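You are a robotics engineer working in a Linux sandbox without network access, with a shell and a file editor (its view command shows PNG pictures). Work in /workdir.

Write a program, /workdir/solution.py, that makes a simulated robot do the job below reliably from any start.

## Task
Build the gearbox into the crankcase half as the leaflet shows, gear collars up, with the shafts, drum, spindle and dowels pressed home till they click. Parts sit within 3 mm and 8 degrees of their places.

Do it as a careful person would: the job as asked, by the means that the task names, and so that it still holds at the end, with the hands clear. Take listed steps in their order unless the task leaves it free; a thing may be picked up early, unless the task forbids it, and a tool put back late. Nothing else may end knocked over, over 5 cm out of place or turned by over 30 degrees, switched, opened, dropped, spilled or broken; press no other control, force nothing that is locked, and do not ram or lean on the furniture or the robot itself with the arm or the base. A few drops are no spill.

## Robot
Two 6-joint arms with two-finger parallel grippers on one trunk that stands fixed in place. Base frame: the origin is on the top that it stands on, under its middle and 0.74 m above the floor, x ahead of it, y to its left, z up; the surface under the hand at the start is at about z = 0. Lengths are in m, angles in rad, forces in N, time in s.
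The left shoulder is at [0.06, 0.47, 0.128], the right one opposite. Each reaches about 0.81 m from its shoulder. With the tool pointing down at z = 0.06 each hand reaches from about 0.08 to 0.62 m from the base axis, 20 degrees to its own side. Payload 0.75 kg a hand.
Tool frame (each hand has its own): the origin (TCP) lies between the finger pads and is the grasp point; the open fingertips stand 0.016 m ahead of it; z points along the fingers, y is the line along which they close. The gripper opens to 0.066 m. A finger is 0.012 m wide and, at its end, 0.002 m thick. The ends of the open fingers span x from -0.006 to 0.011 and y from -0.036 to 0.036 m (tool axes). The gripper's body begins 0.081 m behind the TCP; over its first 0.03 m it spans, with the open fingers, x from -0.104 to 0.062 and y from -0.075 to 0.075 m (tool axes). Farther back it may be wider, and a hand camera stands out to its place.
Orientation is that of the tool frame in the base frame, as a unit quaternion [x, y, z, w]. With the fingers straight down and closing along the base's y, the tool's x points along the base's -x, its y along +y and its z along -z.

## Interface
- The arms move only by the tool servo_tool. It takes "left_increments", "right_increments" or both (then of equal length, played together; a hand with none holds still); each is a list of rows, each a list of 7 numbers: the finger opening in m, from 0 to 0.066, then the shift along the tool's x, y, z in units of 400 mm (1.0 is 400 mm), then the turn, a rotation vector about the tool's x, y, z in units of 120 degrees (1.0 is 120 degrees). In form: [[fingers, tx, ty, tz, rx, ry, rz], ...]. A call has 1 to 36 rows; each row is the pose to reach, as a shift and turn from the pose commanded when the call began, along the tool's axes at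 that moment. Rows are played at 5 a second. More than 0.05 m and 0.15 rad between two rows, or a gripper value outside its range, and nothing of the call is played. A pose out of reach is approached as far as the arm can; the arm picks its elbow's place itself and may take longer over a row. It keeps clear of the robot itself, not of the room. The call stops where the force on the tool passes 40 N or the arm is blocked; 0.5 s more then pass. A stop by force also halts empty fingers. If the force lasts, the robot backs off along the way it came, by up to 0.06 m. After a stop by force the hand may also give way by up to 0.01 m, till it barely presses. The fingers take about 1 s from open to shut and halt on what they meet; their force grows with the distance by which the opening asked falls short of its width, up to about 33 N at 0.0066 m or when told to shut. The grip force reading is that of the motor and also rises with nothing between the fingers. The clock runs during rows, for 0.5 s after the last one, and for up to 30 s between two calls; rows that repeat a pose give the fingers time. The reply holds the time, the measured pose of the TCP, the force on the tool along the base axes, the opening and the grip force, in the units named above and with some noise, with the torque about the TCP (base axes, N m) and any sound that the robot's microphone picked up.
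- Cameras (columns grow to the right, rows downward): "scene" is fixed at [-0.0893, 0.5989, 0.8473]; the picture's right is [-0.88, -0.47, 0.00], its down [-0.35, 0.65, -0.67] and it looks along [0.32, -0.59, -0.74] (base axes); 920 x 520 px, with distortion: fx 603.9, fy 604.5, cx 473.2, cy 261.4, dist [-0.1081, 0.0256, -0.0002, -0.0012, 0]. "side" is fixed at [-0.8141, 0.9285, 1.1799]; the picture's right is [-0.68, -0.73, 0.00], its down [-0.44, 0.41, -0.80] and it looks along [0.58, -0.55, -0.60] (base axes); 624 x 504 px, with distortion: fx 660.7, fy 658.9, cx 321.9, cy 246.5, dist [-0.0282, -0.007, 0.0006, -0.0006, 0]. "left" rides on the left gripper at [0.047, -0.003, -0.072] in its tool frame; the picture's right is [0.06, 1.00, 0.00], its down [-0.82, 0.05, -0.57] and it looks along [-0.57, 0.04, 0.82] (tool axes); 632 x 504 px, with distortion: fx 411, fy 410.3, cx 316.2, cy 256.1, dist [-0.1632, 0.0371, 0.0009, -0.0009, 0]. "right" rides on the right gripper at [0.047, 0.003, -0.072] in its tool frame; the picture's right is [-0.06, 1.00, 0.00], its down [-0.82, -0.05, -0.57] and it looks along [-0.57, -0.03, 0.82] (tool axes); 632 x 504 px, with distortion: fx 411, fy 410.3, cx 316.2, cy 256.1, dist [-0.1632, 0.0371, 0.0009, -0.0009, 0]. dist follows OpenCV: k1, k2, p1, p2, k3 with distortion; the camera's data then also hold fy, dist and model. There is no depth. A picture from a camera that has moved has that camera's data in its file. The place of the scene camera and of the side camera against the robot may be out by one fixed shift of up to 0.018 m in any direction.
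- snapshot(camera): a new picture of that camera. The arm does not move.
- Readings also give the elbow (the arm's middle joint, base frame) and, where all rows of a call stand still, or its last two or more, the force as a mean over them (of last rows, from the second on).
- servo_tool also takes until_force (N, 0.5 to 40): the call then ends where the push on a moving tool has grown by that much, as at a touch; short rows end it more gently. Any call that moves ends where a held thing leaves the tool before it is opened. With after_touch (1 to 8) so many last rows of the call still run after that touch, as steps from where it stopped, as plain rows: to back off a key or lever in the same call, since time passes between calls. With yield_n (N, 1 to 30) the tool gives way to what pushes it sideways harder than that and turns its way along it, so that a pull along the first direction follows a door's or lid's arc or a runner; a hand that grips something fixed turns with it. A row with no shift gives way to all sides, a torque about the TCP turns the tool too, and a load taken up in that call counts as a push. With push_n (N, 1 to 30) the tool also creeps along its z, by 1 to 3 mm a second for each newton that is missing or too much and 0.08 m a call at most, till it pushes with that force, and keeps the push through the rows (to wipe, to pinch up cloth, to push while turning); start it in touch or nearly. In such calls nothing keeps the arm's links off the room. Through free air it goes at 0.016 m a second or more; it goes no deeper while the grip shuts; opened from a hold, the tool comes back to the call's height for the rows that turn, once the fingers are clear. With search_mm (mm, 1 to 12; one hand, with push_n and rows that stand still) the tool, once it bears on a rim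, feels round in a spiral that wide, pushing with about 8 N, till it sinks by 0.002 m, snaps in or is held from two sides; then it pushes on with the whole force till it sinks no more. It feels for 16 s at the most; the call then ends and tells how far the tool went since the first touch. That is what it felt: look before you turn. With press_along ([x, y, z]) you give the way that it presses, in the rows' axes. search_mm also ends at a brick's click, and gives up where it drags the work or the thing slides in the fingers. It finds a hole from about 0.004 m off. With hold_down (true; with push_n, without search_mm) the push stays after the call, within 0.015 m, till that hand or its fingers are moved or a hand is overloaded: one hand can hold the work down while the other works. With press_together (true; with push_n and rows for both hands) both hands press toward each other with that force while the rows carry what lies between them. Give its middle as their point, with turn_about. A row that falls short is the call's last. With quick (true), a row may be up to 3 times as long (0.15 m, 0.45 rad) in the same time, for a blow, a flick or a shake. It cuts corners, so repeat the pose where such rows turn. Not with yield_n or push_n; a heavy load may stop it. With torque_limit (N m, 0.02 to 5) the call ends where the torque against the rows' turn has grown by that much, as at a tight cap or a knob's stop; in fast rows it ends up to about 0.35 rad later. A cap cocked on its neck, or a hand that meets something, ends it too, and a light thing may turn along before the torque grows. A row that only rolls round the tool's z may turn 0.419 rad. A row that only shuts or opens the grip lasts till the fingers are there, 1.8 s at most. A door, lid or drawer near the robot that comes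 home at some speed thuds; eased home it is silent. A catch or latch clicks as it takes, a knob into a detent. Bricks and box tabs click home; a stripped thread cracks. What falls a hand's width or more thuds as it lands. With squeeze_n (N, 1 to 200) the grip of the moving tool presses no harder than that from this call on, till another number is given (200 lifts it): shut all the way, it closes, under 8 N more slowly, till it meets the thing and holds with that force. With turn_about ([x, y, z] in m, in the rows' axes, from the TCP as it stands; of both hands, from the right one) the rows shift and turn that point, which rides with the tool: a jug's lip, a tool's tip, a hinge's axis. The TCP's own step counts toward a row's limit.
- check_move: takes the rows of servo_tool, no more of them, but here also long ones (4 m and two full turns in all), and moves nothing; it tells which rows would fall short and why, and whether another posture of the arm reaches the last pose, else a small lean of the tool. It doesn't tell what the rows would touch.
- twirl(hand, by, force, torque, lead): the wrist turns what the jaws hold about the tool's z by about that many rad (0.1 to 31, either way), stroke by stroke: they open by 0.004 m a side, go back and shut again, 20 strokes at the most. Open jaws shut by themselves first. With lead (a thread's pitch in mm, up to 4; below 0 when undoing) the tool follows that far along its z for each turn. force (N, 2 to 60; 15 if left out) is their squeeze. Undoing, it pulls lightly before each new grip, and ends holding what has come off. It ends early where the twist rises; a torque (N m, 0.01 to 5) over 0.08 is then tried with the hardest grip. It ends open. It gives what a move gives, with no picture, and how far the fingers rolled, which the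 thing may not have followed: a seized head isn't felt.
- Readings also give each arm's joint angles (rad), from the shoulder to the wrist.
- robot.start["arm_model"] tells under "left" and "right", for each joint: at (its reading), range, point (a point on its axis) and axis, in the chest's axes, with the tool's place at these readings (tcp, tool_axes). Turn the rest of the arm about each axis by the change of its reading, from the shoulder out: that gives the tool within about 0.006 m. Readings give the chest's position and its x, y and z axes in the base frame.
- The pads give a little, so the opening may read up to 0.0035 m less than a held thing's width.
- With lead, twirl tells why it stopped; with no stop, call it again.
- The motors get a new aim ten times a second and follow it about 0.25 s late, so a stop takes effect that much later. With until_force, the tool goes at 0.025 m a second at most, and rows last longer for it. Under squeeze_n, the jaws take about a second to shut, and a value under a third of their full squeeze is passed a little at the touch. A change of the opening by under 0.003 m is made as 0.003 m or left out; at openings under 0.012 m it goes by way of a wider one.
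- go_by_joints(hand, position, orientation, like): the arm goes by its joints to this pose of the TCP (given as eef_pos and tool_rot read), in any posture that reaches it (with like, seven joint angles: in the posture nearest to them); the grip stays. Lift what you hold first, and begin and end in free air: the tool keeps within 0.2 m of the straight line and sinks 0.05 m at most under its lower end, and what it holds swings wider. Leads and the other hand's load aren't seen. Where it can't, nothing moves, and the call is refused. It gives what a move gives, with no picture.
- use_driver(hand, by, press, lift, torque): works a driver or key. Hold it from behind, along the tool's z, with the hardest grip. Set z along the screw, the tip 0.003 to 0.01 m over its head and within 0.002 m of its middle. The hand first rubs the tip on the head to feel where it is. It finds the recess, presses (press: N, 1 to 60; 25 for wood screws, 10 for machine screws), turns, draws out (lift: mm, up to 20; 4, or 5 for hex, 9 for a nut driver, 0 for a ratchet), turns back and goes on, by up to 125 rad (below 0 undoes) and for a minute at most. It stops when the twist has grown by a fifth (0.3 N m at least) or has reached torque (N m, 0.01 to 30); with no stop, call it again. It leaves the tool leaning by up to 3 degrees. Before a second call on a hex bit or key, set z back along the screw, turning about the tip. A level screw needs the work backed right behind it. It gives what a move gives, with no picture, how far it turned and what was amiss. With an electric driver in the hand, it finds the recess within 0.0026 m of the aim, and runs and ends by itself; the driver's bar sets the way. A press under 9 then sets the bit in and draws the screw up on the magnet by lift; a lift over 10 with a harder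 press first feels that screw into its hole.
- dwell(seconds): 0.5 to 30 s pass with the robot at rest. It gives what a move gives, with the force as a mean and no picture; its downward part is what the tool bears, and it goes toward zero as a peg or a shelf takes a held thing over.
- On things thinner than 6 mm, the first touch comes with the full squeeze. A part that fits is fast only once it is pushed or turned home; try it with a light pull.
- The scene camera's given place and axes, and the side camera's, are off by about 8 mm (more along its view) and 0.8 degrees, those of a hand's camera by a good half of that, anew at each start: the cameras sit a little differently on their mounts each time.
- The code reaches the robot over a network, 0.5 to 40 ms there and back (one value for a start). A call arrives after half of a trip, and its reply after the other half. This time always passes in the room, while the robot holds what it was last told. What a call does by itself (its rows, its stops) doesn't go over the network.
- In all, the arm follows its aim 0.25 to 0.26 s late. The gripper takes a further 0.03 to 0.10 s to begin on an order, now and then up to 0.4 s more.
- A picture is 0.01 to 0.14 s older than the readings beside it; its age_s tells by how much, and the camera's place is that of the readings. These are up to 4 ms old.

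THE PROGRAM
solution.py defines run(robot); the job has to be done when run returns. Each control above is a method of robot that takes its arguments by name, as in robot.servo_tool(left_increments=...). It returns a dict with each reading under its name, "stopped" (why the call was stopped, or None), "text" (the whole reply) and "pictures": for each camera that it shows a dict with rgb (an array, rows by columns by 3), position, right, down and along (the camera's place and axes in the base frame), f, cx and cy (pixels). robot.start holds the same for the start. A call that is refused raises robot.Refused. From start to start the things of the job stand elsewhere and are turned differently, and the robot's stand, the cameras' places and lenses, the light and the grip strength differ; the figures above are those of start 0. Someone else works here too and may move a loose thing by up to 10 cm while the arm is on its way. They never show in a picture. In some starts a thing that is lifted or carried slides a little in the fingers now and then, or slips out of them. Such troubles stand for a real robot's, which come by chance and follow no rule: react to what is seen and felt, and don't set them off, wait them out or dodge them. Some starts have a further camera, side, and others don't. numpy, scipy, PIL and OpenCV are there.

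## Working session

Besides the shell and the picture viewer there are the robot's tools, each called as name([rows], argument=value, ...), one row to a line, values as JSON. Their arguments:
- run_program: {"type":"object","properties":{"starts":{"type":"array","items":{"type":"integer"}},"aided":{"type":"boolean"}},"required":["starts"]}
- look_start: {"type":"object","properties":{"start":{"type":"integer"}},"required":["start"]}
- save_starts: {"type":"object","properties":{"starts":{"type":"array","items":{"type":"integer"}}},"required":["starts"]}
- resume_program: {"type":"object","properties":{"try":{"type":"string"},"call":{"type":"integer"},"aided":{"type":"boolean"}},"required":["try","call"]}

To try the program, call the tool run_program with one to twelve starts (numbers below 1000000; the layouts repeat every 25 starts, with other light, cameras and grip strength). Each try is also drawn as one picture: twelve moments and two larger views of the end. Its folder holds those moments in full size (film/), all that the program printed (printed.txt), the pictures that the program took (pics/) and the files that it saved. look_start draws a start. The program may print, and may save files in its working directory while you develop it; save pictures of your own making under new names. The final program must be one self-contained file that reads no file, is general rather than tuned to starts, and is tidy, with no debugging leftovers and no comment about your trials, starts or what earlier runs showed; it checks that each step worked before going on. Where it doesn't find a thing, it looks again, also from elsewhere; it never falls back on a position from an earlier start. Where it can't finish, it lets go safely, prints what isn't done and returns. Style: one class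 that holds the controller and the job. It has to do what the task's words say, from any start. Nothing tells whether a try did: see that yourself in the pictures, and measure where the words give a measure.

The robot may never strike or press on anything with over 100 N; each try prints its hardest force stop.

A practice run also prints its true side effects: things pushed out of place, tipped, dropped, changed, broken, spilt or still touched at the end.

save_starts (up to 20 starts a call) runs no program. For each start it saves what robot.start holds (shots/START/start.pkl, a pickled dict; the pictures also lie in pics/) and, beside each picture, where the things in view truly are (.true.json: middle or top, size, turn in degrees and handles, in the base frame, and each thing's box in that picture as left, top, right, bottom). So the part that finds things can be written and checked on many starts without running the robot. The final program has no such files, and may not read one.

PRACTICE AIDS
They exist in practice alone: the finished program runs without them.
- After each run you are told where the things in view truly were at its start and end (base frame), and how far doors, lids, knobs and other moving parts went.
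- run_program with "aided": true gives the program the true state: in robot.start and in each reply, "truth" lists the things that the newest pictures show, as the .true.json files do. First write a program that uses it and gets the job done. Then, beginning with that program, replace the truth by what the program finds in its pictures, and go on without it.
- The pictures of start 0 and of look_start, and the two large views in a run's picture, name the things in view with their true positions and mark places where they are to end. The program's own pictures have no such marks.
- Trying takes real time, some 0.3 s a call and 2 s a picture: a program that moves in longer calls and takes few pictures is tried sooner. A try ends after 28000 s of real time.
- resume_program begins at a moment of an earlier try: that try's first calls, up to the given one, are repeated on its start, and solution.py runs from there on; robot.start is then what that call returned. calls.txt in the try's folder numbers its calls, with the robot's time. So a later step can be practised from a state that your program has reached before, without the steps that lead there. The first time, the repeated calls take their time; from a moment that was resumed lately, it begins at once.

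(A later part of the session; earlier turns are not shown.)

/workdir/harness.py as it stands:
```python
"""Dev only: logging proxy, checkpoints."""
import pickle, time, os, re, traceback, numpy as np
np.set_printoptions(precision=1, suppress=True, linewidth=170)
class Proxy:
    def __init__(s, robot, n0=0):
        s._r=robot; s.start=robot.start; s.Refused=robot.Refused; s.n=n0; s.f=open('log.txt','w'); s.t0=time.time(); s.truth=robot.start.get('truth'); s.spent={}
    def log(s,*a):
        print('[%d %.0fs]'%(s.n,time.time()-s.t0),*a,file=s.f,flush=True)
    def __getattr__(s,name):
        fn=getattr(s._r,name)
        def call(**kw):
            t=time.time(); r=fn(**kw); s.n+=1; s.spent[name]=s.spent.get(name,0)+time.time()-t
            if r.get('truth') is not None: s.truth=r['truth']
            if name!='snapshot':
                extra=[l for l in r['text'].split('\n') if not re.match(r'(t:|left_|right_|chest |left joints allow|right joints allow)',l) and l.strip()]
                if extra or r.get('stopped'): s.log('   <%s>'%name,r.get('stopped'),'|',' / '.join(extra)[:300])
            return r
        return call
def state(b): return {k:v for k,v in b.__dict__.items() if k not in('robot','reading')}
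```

run_program(starts=[1,2,3,4,5,6,8,9])

```text
start 1: the program ran to its end; ended at 1120 s after 463 calls; force stops 0; side effects: none; picture: runs/033_start1/film.png
truly, at the start (base frame, m): largest countershaft gear middle [0.289, -0.195, 0.008], turned -159.0 degrees; large countershaft gear middle [0.288, -0.274, 0.008], turned -180.0 degrees; small countershaft gear middle [0.216, -0.373, 0.008], turned -179.0 degrees; smallest countershaft gear middle [0.132, -0.124, 0.007], turned -30.0 degrees; small mainshaft gear middle [0.188, 0.139, 0.008], turned -82.0 degrees; medium mainshaft gear middle [0.094, 0.166, 0.008], turned 177.0 degrees; large mainshaft gear middle [0.527, -0.025, 0.007], turned -93.0 degrees; kick pinion middle [0.225, 0.257, 0.005], turned 15.0 degrees; shift fork middle [0.19, 0.058, 0.008], turned 11.0 degrees; shift fork middle [0.369, 0.254, 0.008], turned 111.0 degrees; thrust washer middle [0.456, -0.271, 0.025], turned -98.0 degrees; thrust washer middle [0.448, -0.327, 0.025], turned -98.0 degrees; oil strainer middle [0.401, -0.328, 0.033], turned -98.0 degrees; mainshaft middle [0.448, 0.371, 0.051], turned -89.0 degrees; countershaft middle [0.448, 0.321, 0.051], turned -89.0 degrees; shift drum middle [0.624, 0.348, 0.015], turned 101.0 degrees
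truly, at the end (base frame, m): largest countershaft gear middle [0.375, -0.04, 0.048], turned -9.0 degrees; large countershaft gear middle [0.288, -0.274, 0.008], turned -180.0 degrees; small countershaft gear middle [0.216, -0.373, 0.008], turned -179.0 degrees; smallest countershaft gear middle [0.132, -0.124, 0.007], turned -30.0 degrees; small mainshaft gear middle [0.375, 0.0, 0.064], turned -8.0 degrees; medium mainshaft gear middle [0.094, 0.166, 0.008], turned 177.0 degrees; large mainshaft gear middle [0.527, -0.025, 0.007], turned -93.0 degrees; kick pinion middle [0.225, 0.257, 0.005], turned 15.0 degrees; shift fork middle [0.19, 0.058, 0.008], turned 11.0 degrees; shift fork middle [0.369, 0.254, 0.008], turned 111.0 degrees; thrust washer middle [0.456, -0.271, 0.025], turned -98.0 degrees; thrust washer middle [0.448, -0.327, 0.025], turned -98.0 degrees; oil strainer middle [0.401, -0.328, 0.033], turned -98.0 degrees; mainshaft middle [0.375, 0.0, 0.073], turned 121.0 degrees; countershaft middle [0.375, -0.04, 0.073], turned 70.0 degrees; shift drum middle [0.624, 0.348, 0.015], turned 101.0 degrees
Not built in: small mainshaft gear, large countershaft gear, shift fork, medium mainshaft gear, small countershaft gear, shift fork, large mainshaft gear, smallest countershaft gear, thrust washer, thrust washer, kick spindle, shift drum, kick pinion, oil strainer, case dowel, case dowel

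start 2: the program ran to its end; ended at 3788 s after 2925 calls; force stops 0; side effects: none; picture: runs/033_start2/film.png
truly, at the start (base frame, m): largest countershaft gear middle [0.177, -0.093, 0.008], turned 113.0 degrees; large countershaft gear middle [0.22, -0.19, 0.008], turned -56.0 degrees; small countershaft gear middle [0.213, -0.34, 0.008], turned -80.0 degrees; smallest countershaft gear middle [0.512, -0.389, 0.007], turned 168.0 degrees; small mainshaft gear middle [0.273, -0.112, 0.008], turned 51.0 degrees; medium mainshaft gear middle [0.276, 0.243, 0.008], turned -151.0 degrees; large mainshaft gear middle [0.229, 0.085, 0.007], turned 102.0 degrees; kick pinion middle [0.587, 0.268, 0.005], turned -76.0 degrees; shift fork middle [0.118, 0.295, 0.008], turned -55.0 degrees; shift fork middle [0.521, 0.005, 0.008], turned -123.0 degrees; thrust washer middle [0.408, -0.262, 0.025], turned -101.0 degrees; thrust washer middle [0.398, -0.317, 0.025], turned -101.0 degrees; oil strainer middle [0.351, -0.317, 0.033], turned -101.0 degrees; mainshaft middle [0.464, 0.343, 0.051], turned -97.0 degrees; countershaft middle [0.458, 0.293, 0.051], turned -97.0 degrees; shift drum middle [0.151, 0.088, 0.015], turned -58.0 degrees
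truly, at the end (base frame, m): largest countershaft gear middle [0.375, -0.04, 0.048], turned 36.0 degrees; large countershaft gear middle [0.375, -0.04, 0.064], turned 171.0 degrees; small countershaft gear middle [0.375, -0.04, 0.08], turned 160.0 degrees; smallest countershaft gear middle [0.512, -0.389, 0.007], turned 168.0 degrees; small mainshaft gear middle [0.375, 0.0, 0.064], turned 25.0 degrees; medium mainshaft gear middle [0.375, 0.0, 0.08], turned 50.0 degrees; large mainshaft gear middle [0.229, 0.085, 0.007], turned 102.0 degrees; kick pinion middle [0.587, 0.268, 0.005], turned -76.0 degrees; shift fork middle [0.394, -0.029, 0.074], turned -151.0 degrees; shift fork middle [0.536, 0.012, 0.008], turned -132.0 degrees; thrust washer middle [0.408, -0.262, 0.025], turned -101.0 degrees; thrust washer middle [0.398, -0.317, 0.025], turned -101.0 degrees; oil strainer middle [0.351, -0.317, 0.033], turned -101.0 degrees; mainshaft middle [0.375, 0.0, 0.073], turned 128.0 degrees; countershaft middle [0.375, -0.04, 0.073], turned 64.0 degrees; shift drum middle [0.151, 0.088, 0.015], turned -58.0 degrees
Not built in: shift fork, large mainshaft gear, smallest countershaft gear, thrust washer, thrust washer, kick spindle, shift drum, kick pinion, oil strainer, case dowel, case dowel

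start 3: the program ran to its end; ended at 2065 s after 1178 calls; force stops 0; side effects: none; picture: runs/033_start3/film.png
truly, at the start (base frame, m): largest countershaft gear middle [0.168, -0.218, 0.008], turned 89.0 degrees; large countershaft gear middle [0.612, -0.259, 0.008], turned -4.0 degrees; small countershaft gear middle [0.199, -0.353, 0.008], turned 31.0 degrees; smallest countershaft gear middle [0.359, -0.424, 0.007], turned 67.0 degrees; small mainshaft gear middle [0.602, 0.341, 0.008], turned -12.0 degrees; medium mainshaft gear middle [0.251, 0.0, 0.008], turned 156.0 degrees; large mainshaft gear middle [0.145, 0.223, 0.007], turned -76.0 degrees; kick pinion middle [0.514, 0.103, 0.005], turned 34.0 degrees; shift fork middle [0.234, 0.3, 0.008], turned -140.0 degrees; shift fork middle [0.137, 0.023, 0.008], turned 93.0 degrees; thrust washer middle [0.423, -0.24, 0.025], turned -101.0 degrees; thrust washer middle [0.413, -0.295, 0.025], turned -101.0 degrees; oil strainer middle [0.366, -0.294, 0.033], turned -101.0 degrees; mainshaft middle [0.497, 0.346, 0.051], turned -91.0 degrees; countershaft middle [0.497, 0.296, 0.051], turned -91.0 degrees; shift drum middle [0.377, 0.238, 0.015], turned -48.0 degrees
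truly, at the end (base frame, m): largest countershaft gear middle [0.375, -0.04, 0.048], turned -44.0 degrees; large countershaft gear middle [0.375, -0.04, 0.064], turned 7.0 degrees; small countershaft gear middle [0.375, -0.04, 0.08], turned -138.0 degrees; smallest countershaft gear middle [0.375, -0.04, 0.095], turned -71.0 degrees; small mainshaft gear middle [0.375, 0.0, 0.064], turned -99.0 degrees; medium mainshaft gear middle [0.375, 0.0, 0.08], turned 169.0 degrees; large mainshaft gear middle [0.375, 0.0, 0.095], turned 57.0 degrees; kick pinion middle [0.514, 0.103, 0.005], turned 34.0 degrees; shift fork middle [0.394, -0.01, 0.09], turned 151.0 degrees; shift fork middle [0.394, -0.03, 0.074], turned -151.0 degrees; thrust washer middle [0.375, 0.0, 0.102], turned 179.0 degrees; thrust washer middle [0.375, -0.04, 0.102], turned 169.0 degrees; oil strainer middle [0.366, -0.294, 0.033], turned -101.0 degrees; mainshaft middle [0.375, 0.0, 0.073], turned 116.0 degrees; countershaft middle [0.375, -0.04, 0.073], turned 131.0 degrees; shift drum middle [0.377, 0.238, 0.015], turned -48.0 degrees
Not built in: kick spindle, shift drum, kick pinion, oil strainer, case dowel, case dowel

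start 4: the program ran to its end; ended at 1994 s after 837 calls; force stops 0; side effects: none; picture: runs/033_start4/film.png
truly, at the start (base frame, m): largest countershaft gear middle [0.332, -0.308, 0.008], turned 134.0 degrees; large countershaft gear middle [0.142, -0.192, 0.008], turned 57.0 degrees; small countershaft gear middle [0.223, -0.292, 0.008], turned 37.0 degrees; smallest countershaft gear middle [0.519, -0.453, 0.007], turned -6.0 degrees; small mainshaft gear middle [0.522, 0.003, 0.008], turned -145.0 degrees; medium mainshaft gear middle [0.17, 0.215, 0.008], turned 105.0 degrees; large mainshaft gear middle [0.24, 0.017, 0.007], turned -37.0 degrees; kick pinion middle [0.259, 0.267, 0.005], turned -24.0 degrees; shift fork middle [0.3, 0.142, 0.008], turned -1.0 degrees; shift fork middle [0.592, 0.24, 0.008], turned 145.0 degrees; thrust washer middle [0.523, -0.273, 0.025], turned -100.0 degrees; thrust washer middle [0.513, -0.328, 0.025], turned -100.0 degrees; oil strainer middle [0.466, -0.328, 0.033], turned -100.0 degrees; mainshaft middle [0.513, 0.301, 0.051], turned -108.0 degrees; countershaft middle [0.498, 0.253, 0.051], turned -108.0 degrees; shift drum middle [0.141, -0.021, 0.015], turned 175.0 degrees
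truly, at the end (base frame, m): largest countershaft gear middle [0.332, -0.308, 0.008], turned 134.0 degrees; large countershaft gear middle [0.142, -0.192, 0.008], turned 57.0 degrees; small countershaft gear middle [0.223, -0.292, 0.008], turned 37.0 degrees; smallest countershaft gear middle [0.519, -0.453, 0.007], turned -6.0 degrees; small mainshaft gear middle [0.522, 0.003, 0.008], turned -145.0 degrees; medium mainshaft gear middle [0.17, 0.215, 0.008], turned 105.0 degrees; large mainshaft gear middle [0.24, 0.017, 0.007], turned -37.0 degrees; kick pinion middle [0.259, 0.267, 0.005], turned -24.0 degrees; shift fork middle [0.3, 0.142, 0.008], turned -1.0 degrees; shift fork middle [0.592, 0.24, 0.008], turned 145.0 degrees; thrust washer middle [0.523, -0.273, 0.025], turned -100.0 degrees; thrust washer middle [0.513, -0.328, 0.025], turned -100.0 degrees; oil strainer middle [0.466, -0.328, 0.033], turned -100.0 degrees; mainshaft middle [0.375, -0.05, 0.073], turned 123.0 degrees; countershaft middle [0.487, 0.251, 0.05], turned -116.0 degrees; shift drum middle [0.141, -0.021, 0.015], turned 175.0 degrees
Not built in: countershaft, largest countershaft gear, small mainshaft gear, large countershaft gear, shift fork, medium mainshaft gear, small countershaft gear, shift fork, large mainshaft gear, smallest countershaft gear, thrust washer, thrust washer, kick spindle, shift drum, kick pinion, oil strainer, case dowel, case dowel

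start 5: the program ran to its end; ended at 1778 s after 1257 calls; force stops 0; side effects: none; picture: runs/033_start5/film.png
truly, at the start (base frame, m): largest countershaft gear middle [0.437, -0.386, 0.008], turned 146.0 degrees; large countershaft gear middle [0.06, -0.117, 0.008], turned 46.0 degrees; small countershaft gear middle [0.215, -0.243, 0.008], turned 92.0 degrees; smallest countershaft gear middle [0.282, -0.221, 0.007], turned 0.0 degrees; small mainshaft gear middle [0.334, 0.314, 0.008], turned 92.0 degrees; medium mainshaft gear middle [0.312, 0.259, 0.008], turned 22.0 degrees; large mainshaft gear middle [0.102, 0.056, 0.007], turned -81.0 degrees; kick pinion middle [0.172, 0.171, 0.005], turned -123.0 degrees; shift fork middle [0.281, 0.186, 0.008], turned -29.0 degrees; shift fork middle [0.213, -0.054, 0.008], turned -44.0 degrees; thrust washer middle [0.58, -0.238, 0.025], turned -86.0 degrees; thrust washer middle [0.584, -0.294, 0.025], turned -86.0 degrees; oil strainer middle [0.539, -0.305, 0.033], turned -86.0 degrees; mainshaft middle [0.494, 0.335, 0.051], turned -81.0 degrees; countershaft middle [0.501, 0.286, 0.051], turned -81.0 degrees; shift drum middle [0.428, 0.192, 0.015], turned 123.0 degrees
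truly, at the end (base frame, m): largest countershaft gear middle [0.375, -0.04, 0.048], turned -32.0 degrees; large countershaft gear middle [0.375, -0.04, 0.064], turned -43.0 degrees; small countershaft gear middle [0.375, -0.04, 0.08], turned -39.0 degrees; smallest countershaft gear middle [0.375, -0.04, 0.095], turned -121.0 degrees; small mainshaft gear middle [0.375, 0.0, 0.064], turned -82.0 degrees; medium mainshaft gear middle [0.375, 0.0, 0.08], turned -139.0 degrees; large mainshaft gear middle [0.375, 0.0, 0.095], turned -1.0 degrees; kick pinion middle [0.352, -0.078, 0.05], turned 169.0 degrees; shift fork middle [0.394, -0.029, 0.074], turned -150.0 degrees; shift fork middle [0.394, -0.011, 0.09], turned 151.0 degrees; thrust washer middle [0.375, 0.0, 0.102], turned -3.0 degrees; thrust washer middle [0.375, -0.04, 0.102], turned -13.0 degrees; oil strainer middle [0.338, 0.021, 0.051], turned -54.0 degrees; mainshaft middle [0.375, 0.0, 0.073], turned 115.0 degrees; countershaft middle [0.375, -0.04, 0.073], turned 131.0 degrees; shift drum middle [0.438, -0.02, 0.068], turned 58.0 degrees
Not built in: oil strainer, case dowel, case dowel

start 6: the program ran to its end; ended at 3760 s after 2557 calls; force stops 23, the hardest at 56 N; side effects: none; picture: runs/033_start6/film.png
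truly, at the start (base frame, m): largest countershaft gear middle [0.219, -0.204, 0.008], turned 96.0 degrees; large countershaft gear middle [0.105, -0.031, 0.008], turned 88.0 degrees; small countershaft gear middle [0.315, -0.359, 0.008], turned 63.0 degrees; smallest countershaft gear middle [0.568, -0.325, 0.007], turned 1.0 degrees; small mainshaft gear middle [0.219, 0.176, 0.008], turned -155.0 degrees; medium mainshaft gear middle [0.305, 0.198, 0.008], turned -120.0 degrees; large mainshaft gear middle [0.27, 0.315, 0.007], turned -94.0 degrees; kick pinion middle [0.194, 0.253, 0.005], turned 144.0 degrees; shift fork middle [0.163, 0.043, 0.008], turned -90.0 degrees; shift fork middle [0.084, 0.071, 0.008], turned -20.0 degrees; thrust washer middle [0.448, -0.202, 0.025], turned -90.0 degrees; thrust washer middle [0.448, -0.258, 0.025], turned -90.0 degrees; oil strainer middle [0.402, -0.266, 0.033], turned -90.0 degrees; mainshaft middle [0.43, 0.356, 0.051], turned -89.0 degrees; countershaft middle [0.431, 0.306, 0.051], turned -89.0 degrees; shift drum middle [0.421, 0.095, 0.023], turned 141.0 degrees
truly, at the end (base frame, m): largest countershaft gear middle [0.325, -0.04, 0.048], turned -52.0 degrees; large countershaft gear middle [0.325, -0.04, 0.064], turned -5.0 degrees; small countershaft gear middle [0.325, -0.04, 0.08], turned -44.0 degrees; smallest countershaft gear middle [0.325, -0.04, 0.095], turned 92.0 degrees; small mainshaft gear middle [0.325, 0.0, 0.064], turned -52.0 degrees; medium mainshaft gear middle [0.325, 0.0, 0.08], turned 36.0 degrees; large mainshaft gear middle [0.325, 0.0, 0.095], turned 13.0 degrees; kick pinion middle [0.301, -0.078, 0.05], turned -146.0 degrees; shift fork middle [0.344, -0.011, 0.09],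 turned 151.0 degrees; shift fork middle [0.344, -0.03, 0.074], turned -150.0 degrees; thrust washer middle [0.325, 0.0, 0.102], turned 24.0 degrees; thrust washer middle [0.325, -0.04, 0.102], turned -179.0 degrees; oil strainer middle [0.282, 0.023, 0.044], turned 90.0 degrees; mainshaft middle [0.325, 0.0, 0.073], turned 112.0 degrees; countershaft middle [0.325, -0.04, 0.073], turned 154.0 degrees; shift drum middle [0.388, -0.02, 0.068], turned 84.0 degrees
The gearbox is built.

start 8: the program ran to its end; ended at 3189 s after 3039 calls; force stops 16, the hardest at 56 N; side effects: none; picture: runs/033_start8/film.png
truly, at the start (base frame, m): largest countershaft gear middle [0.201, -0.053, 0.008], turned -20.0 degrees; large countershaft gear middle [0.152, -0.152, 0.008], turned -160.0 degrees; small countershaft gear middle [0.178, -0.352, 0.008], turned -29.0 degrees; smallest countershaft gear middle [0.227, 0.071, 0.007], turned -176.0 degrees; small mainshaft gear middle [0.17, 0.254, 0.008], turned 75.0 degrees; medium mainshaft gear middle [0.344, 0.261, 0.008], turned 92.0 degrees; large mainshaft gear middle [0.266, 0.157, 0.007], turned -134.0 degrees; kick pinion middle [0.485, 0.222, 0.005], turned -160.0 degrees; shift fork middle [0.297, 0.353, 0.008], turned -121.0 degrees; shift fork middle [0.114, 0.076, 0.008], turned 168.0 degrees; thrust washer middle [0.474, -0.267, 0.025], turned -72.0 degrees; thrust washer middle [0.491, -0.321, 0.025], turned -72.0 degrees; oil strainer middle [0.45, -0.343, 0.033], turned -72.0 degrees; mainshaft middle [0.411, 0.348, 0.051], turned -87.0 degrees; countershaft middle [0.413, 0.298, 0.051], turned -87.0 degrees; shift drum middle [0.058, 0.28, 0.015], turned 12.0 degrees
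truly, at the end (base frame, m): largest countershaft gear middle [0.375, -0.04, 0.048], turned -93.0 degrees; large countershaft gear middle [0.375, -0.04, 0.064], turned 100.0 degrees; small countershaft gear middle [0.375, -0.04, 0.08], turned -144.0 degrees; smallest countershaft gear middle [0.375, -0.04, 0.095], turned -130.0 degrees; small mainshaft gear middle [0.375, 0.0, 0.064], turned -133.0 degrees; medium mainshaft gear middle [0.375, 0.0, 0.08], turned -92.0 degrees; large mainshaft gear middle [0.375, 0.0, 0.095], turned 178.0 degrees; kick pinion middle [0.485, 0.222, 0.005], turned -160.0 degrees; shift fork middle [0.394, -0.029, 0.074], turned -151.0 degrees; shift fork middle [0.394, -0.01, 0.09], turned 150.0 degrees; thrust washer middle [0.375, 0.0, 0.102], turned -148.0 degrees; thrust washer middle [0.375, -0.04, 0.102], turned -85.0 degrees; oil strainer middle [0.45, -0.343, 0.033], turned -72.0 degrees; mainshaft middle [0.375, 0.0, 0.073], turned 125.0 degrees; countershaft middle [0.375, -0.04, 0.073], turned 71.0 degrees; shift drum middle [0.425, -0.051, 0.049], turned -4.0 degrees
554, in deliver
    seen = seat if clicked else self.find_on_post(self.look(hand), part)
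                                ~~~~~~~~~~~~~~~~~^^^^^^^^^^^^^^^^^^^^^^^
  File "/workdir/exp.py", line 26, in find_on_post
    r=super().find_on_post(v,p); s.keep(v,'seat',p,*FIT[-1][:2],'drop %.1f -> '%p.drop+('NOT SEEN' if r is None else 'up %.1f'%(r[2,3]-p.pose[2,3]))); return r
  File "/workdir/gearbox.py", line 1540, in find_on_post
    pose, found = max(fits[0], *((pose, found - 0.08) for pose, found in fits), key=lambda fit: fit[1])
                      ~~~~^^^
IndexError: list index out of range

start 9: the program ran to its end; ended at 4930 s after 3311 calls; force stops 16, the hardest at 52 N; side effects: none; picture: runs/033_start9/film.png
truly, at the start (base frame, m): largest countershaft gear middle [0.288, -0.306, 0.008], turned -44.0 degrees; large countershaft gear middle [0.427, -0.411, 0.008], turned -96.0 degrees; small countershaft gear middle [0.202, -0.145, 0.008], turned -171.0 degrees; smallest countershaft gear middle [0.473, -0.079, 0.007], turned 40.0 degrees; small mainshaft gear middle [0.222, 0.051, 0.008], turned 73.0 degrees; medium mainshaft gear middle [0.097, -0.021, 0.008], turned -45.0 degrees; large mainshaft gear middle [0.291, 0.31, 0.007], turned 94.0 degrees; kick pinion middle [0.476, 0.085, 0.005], turned 120.0 degrees; shift fork middle [0.587, 0.272, 0.008], turned 63.0 degrees; shift fork middle [0.082, 0.15, 0.008], turned 168.0 degrees; thrust washer middle [0.45, -0.216, 0.025], turned -92.0 degrees; thrust washer middle [0.448, -0.272, 0.025], turned -92.0 degrees; oil strainer middle [0.401, -0.278, 0.033], turned -92.0 degrees; mainshaft middle [0.384, 0.338, 0.051], turned -79.0 degrees; countershaft middle [0.394, 0.289, 0.051], turned -79.0 degrees; shift drum middle [0.514, 0.0, 0.015], turned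 178.0 degrees
truly, at the end (base frame, m): largest countershaft gear middle [0.325, -0.04, 0.048], turned -167.0 degrees; large countershaft gear middle [0.325, -0.04, 0.064], turned 114.0 degrees; small countershaft gear middle [0.325, -0.04, 0.08], turned 89.0 degrees; smallest countershaft gear middle [0.325, -0.04, 0.095], turned 60.0 degrees; small mainshaft gear middle [0.325, 0.0, 0.064], turned -171.0 degrees; medium mainshaft gear middle [0.325, 0.0, 0.08], turned 49.0 degrees; large mainshaft gear middle [0.325, 0.0, 0.095], turned -86.0 degrees; kick pinion middle [0.301, -0.078, 0.05], turned 39.0 degrees; shift fork middle [0.344, -0.029, 0.074], turned -151.0 degrees; shift fork middle [0.344, -0.01, 0.09], turned 150.0 degrees; thrust washer middle [0.325, 0.0, 0.102], turned 34.0 degrees; thrust washer middle [0.325, -0.04, 0.102], turned -170.0 degrees; oil strainer middle [0.291, 0.02, 0.044], turned 90.0 degrees; mainshaft middle [0.325, 0.0, 0.073], turned 91.0 degrees; countershaft middle [0.325, -0.04, 0.073], turned 134.0 degrees; shift drum middle [0.388, -0.02, 0.068], turned -46.0 degrees
The gearbox is built.
```

```bash
cd /workdir && wc -l gearbox.py exp.py harness.py && cat lg.sh && ls runs | tail -20
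```

```text
 1620 gearbox.py
   87 exp.py
   19 harness.py
 1726 total
#!/bin/bash
# lg.sh RUN START [from] [lines]
awk -v f=${3:-0} '{n=substr($1,2)+0} n>=f' /workdir/runs/$1_start$2/log.txt | grep -v "close_in\|checkpoint\|fingers [1-9]\|stops so far: [0-9]*, the hardest at [0-9]* N$" | cut -c1-${W:-135} | head -${4:-80}
029_start57
029_start7
029_start82
030_start32
030_start57
030_start7
030_start82
031_start7
032_start0
032_start13
032_start15
032_start7
033_start1
033_start2
033_start3
033_start4
033_start5
033_start6
033_start8
033_start9
```

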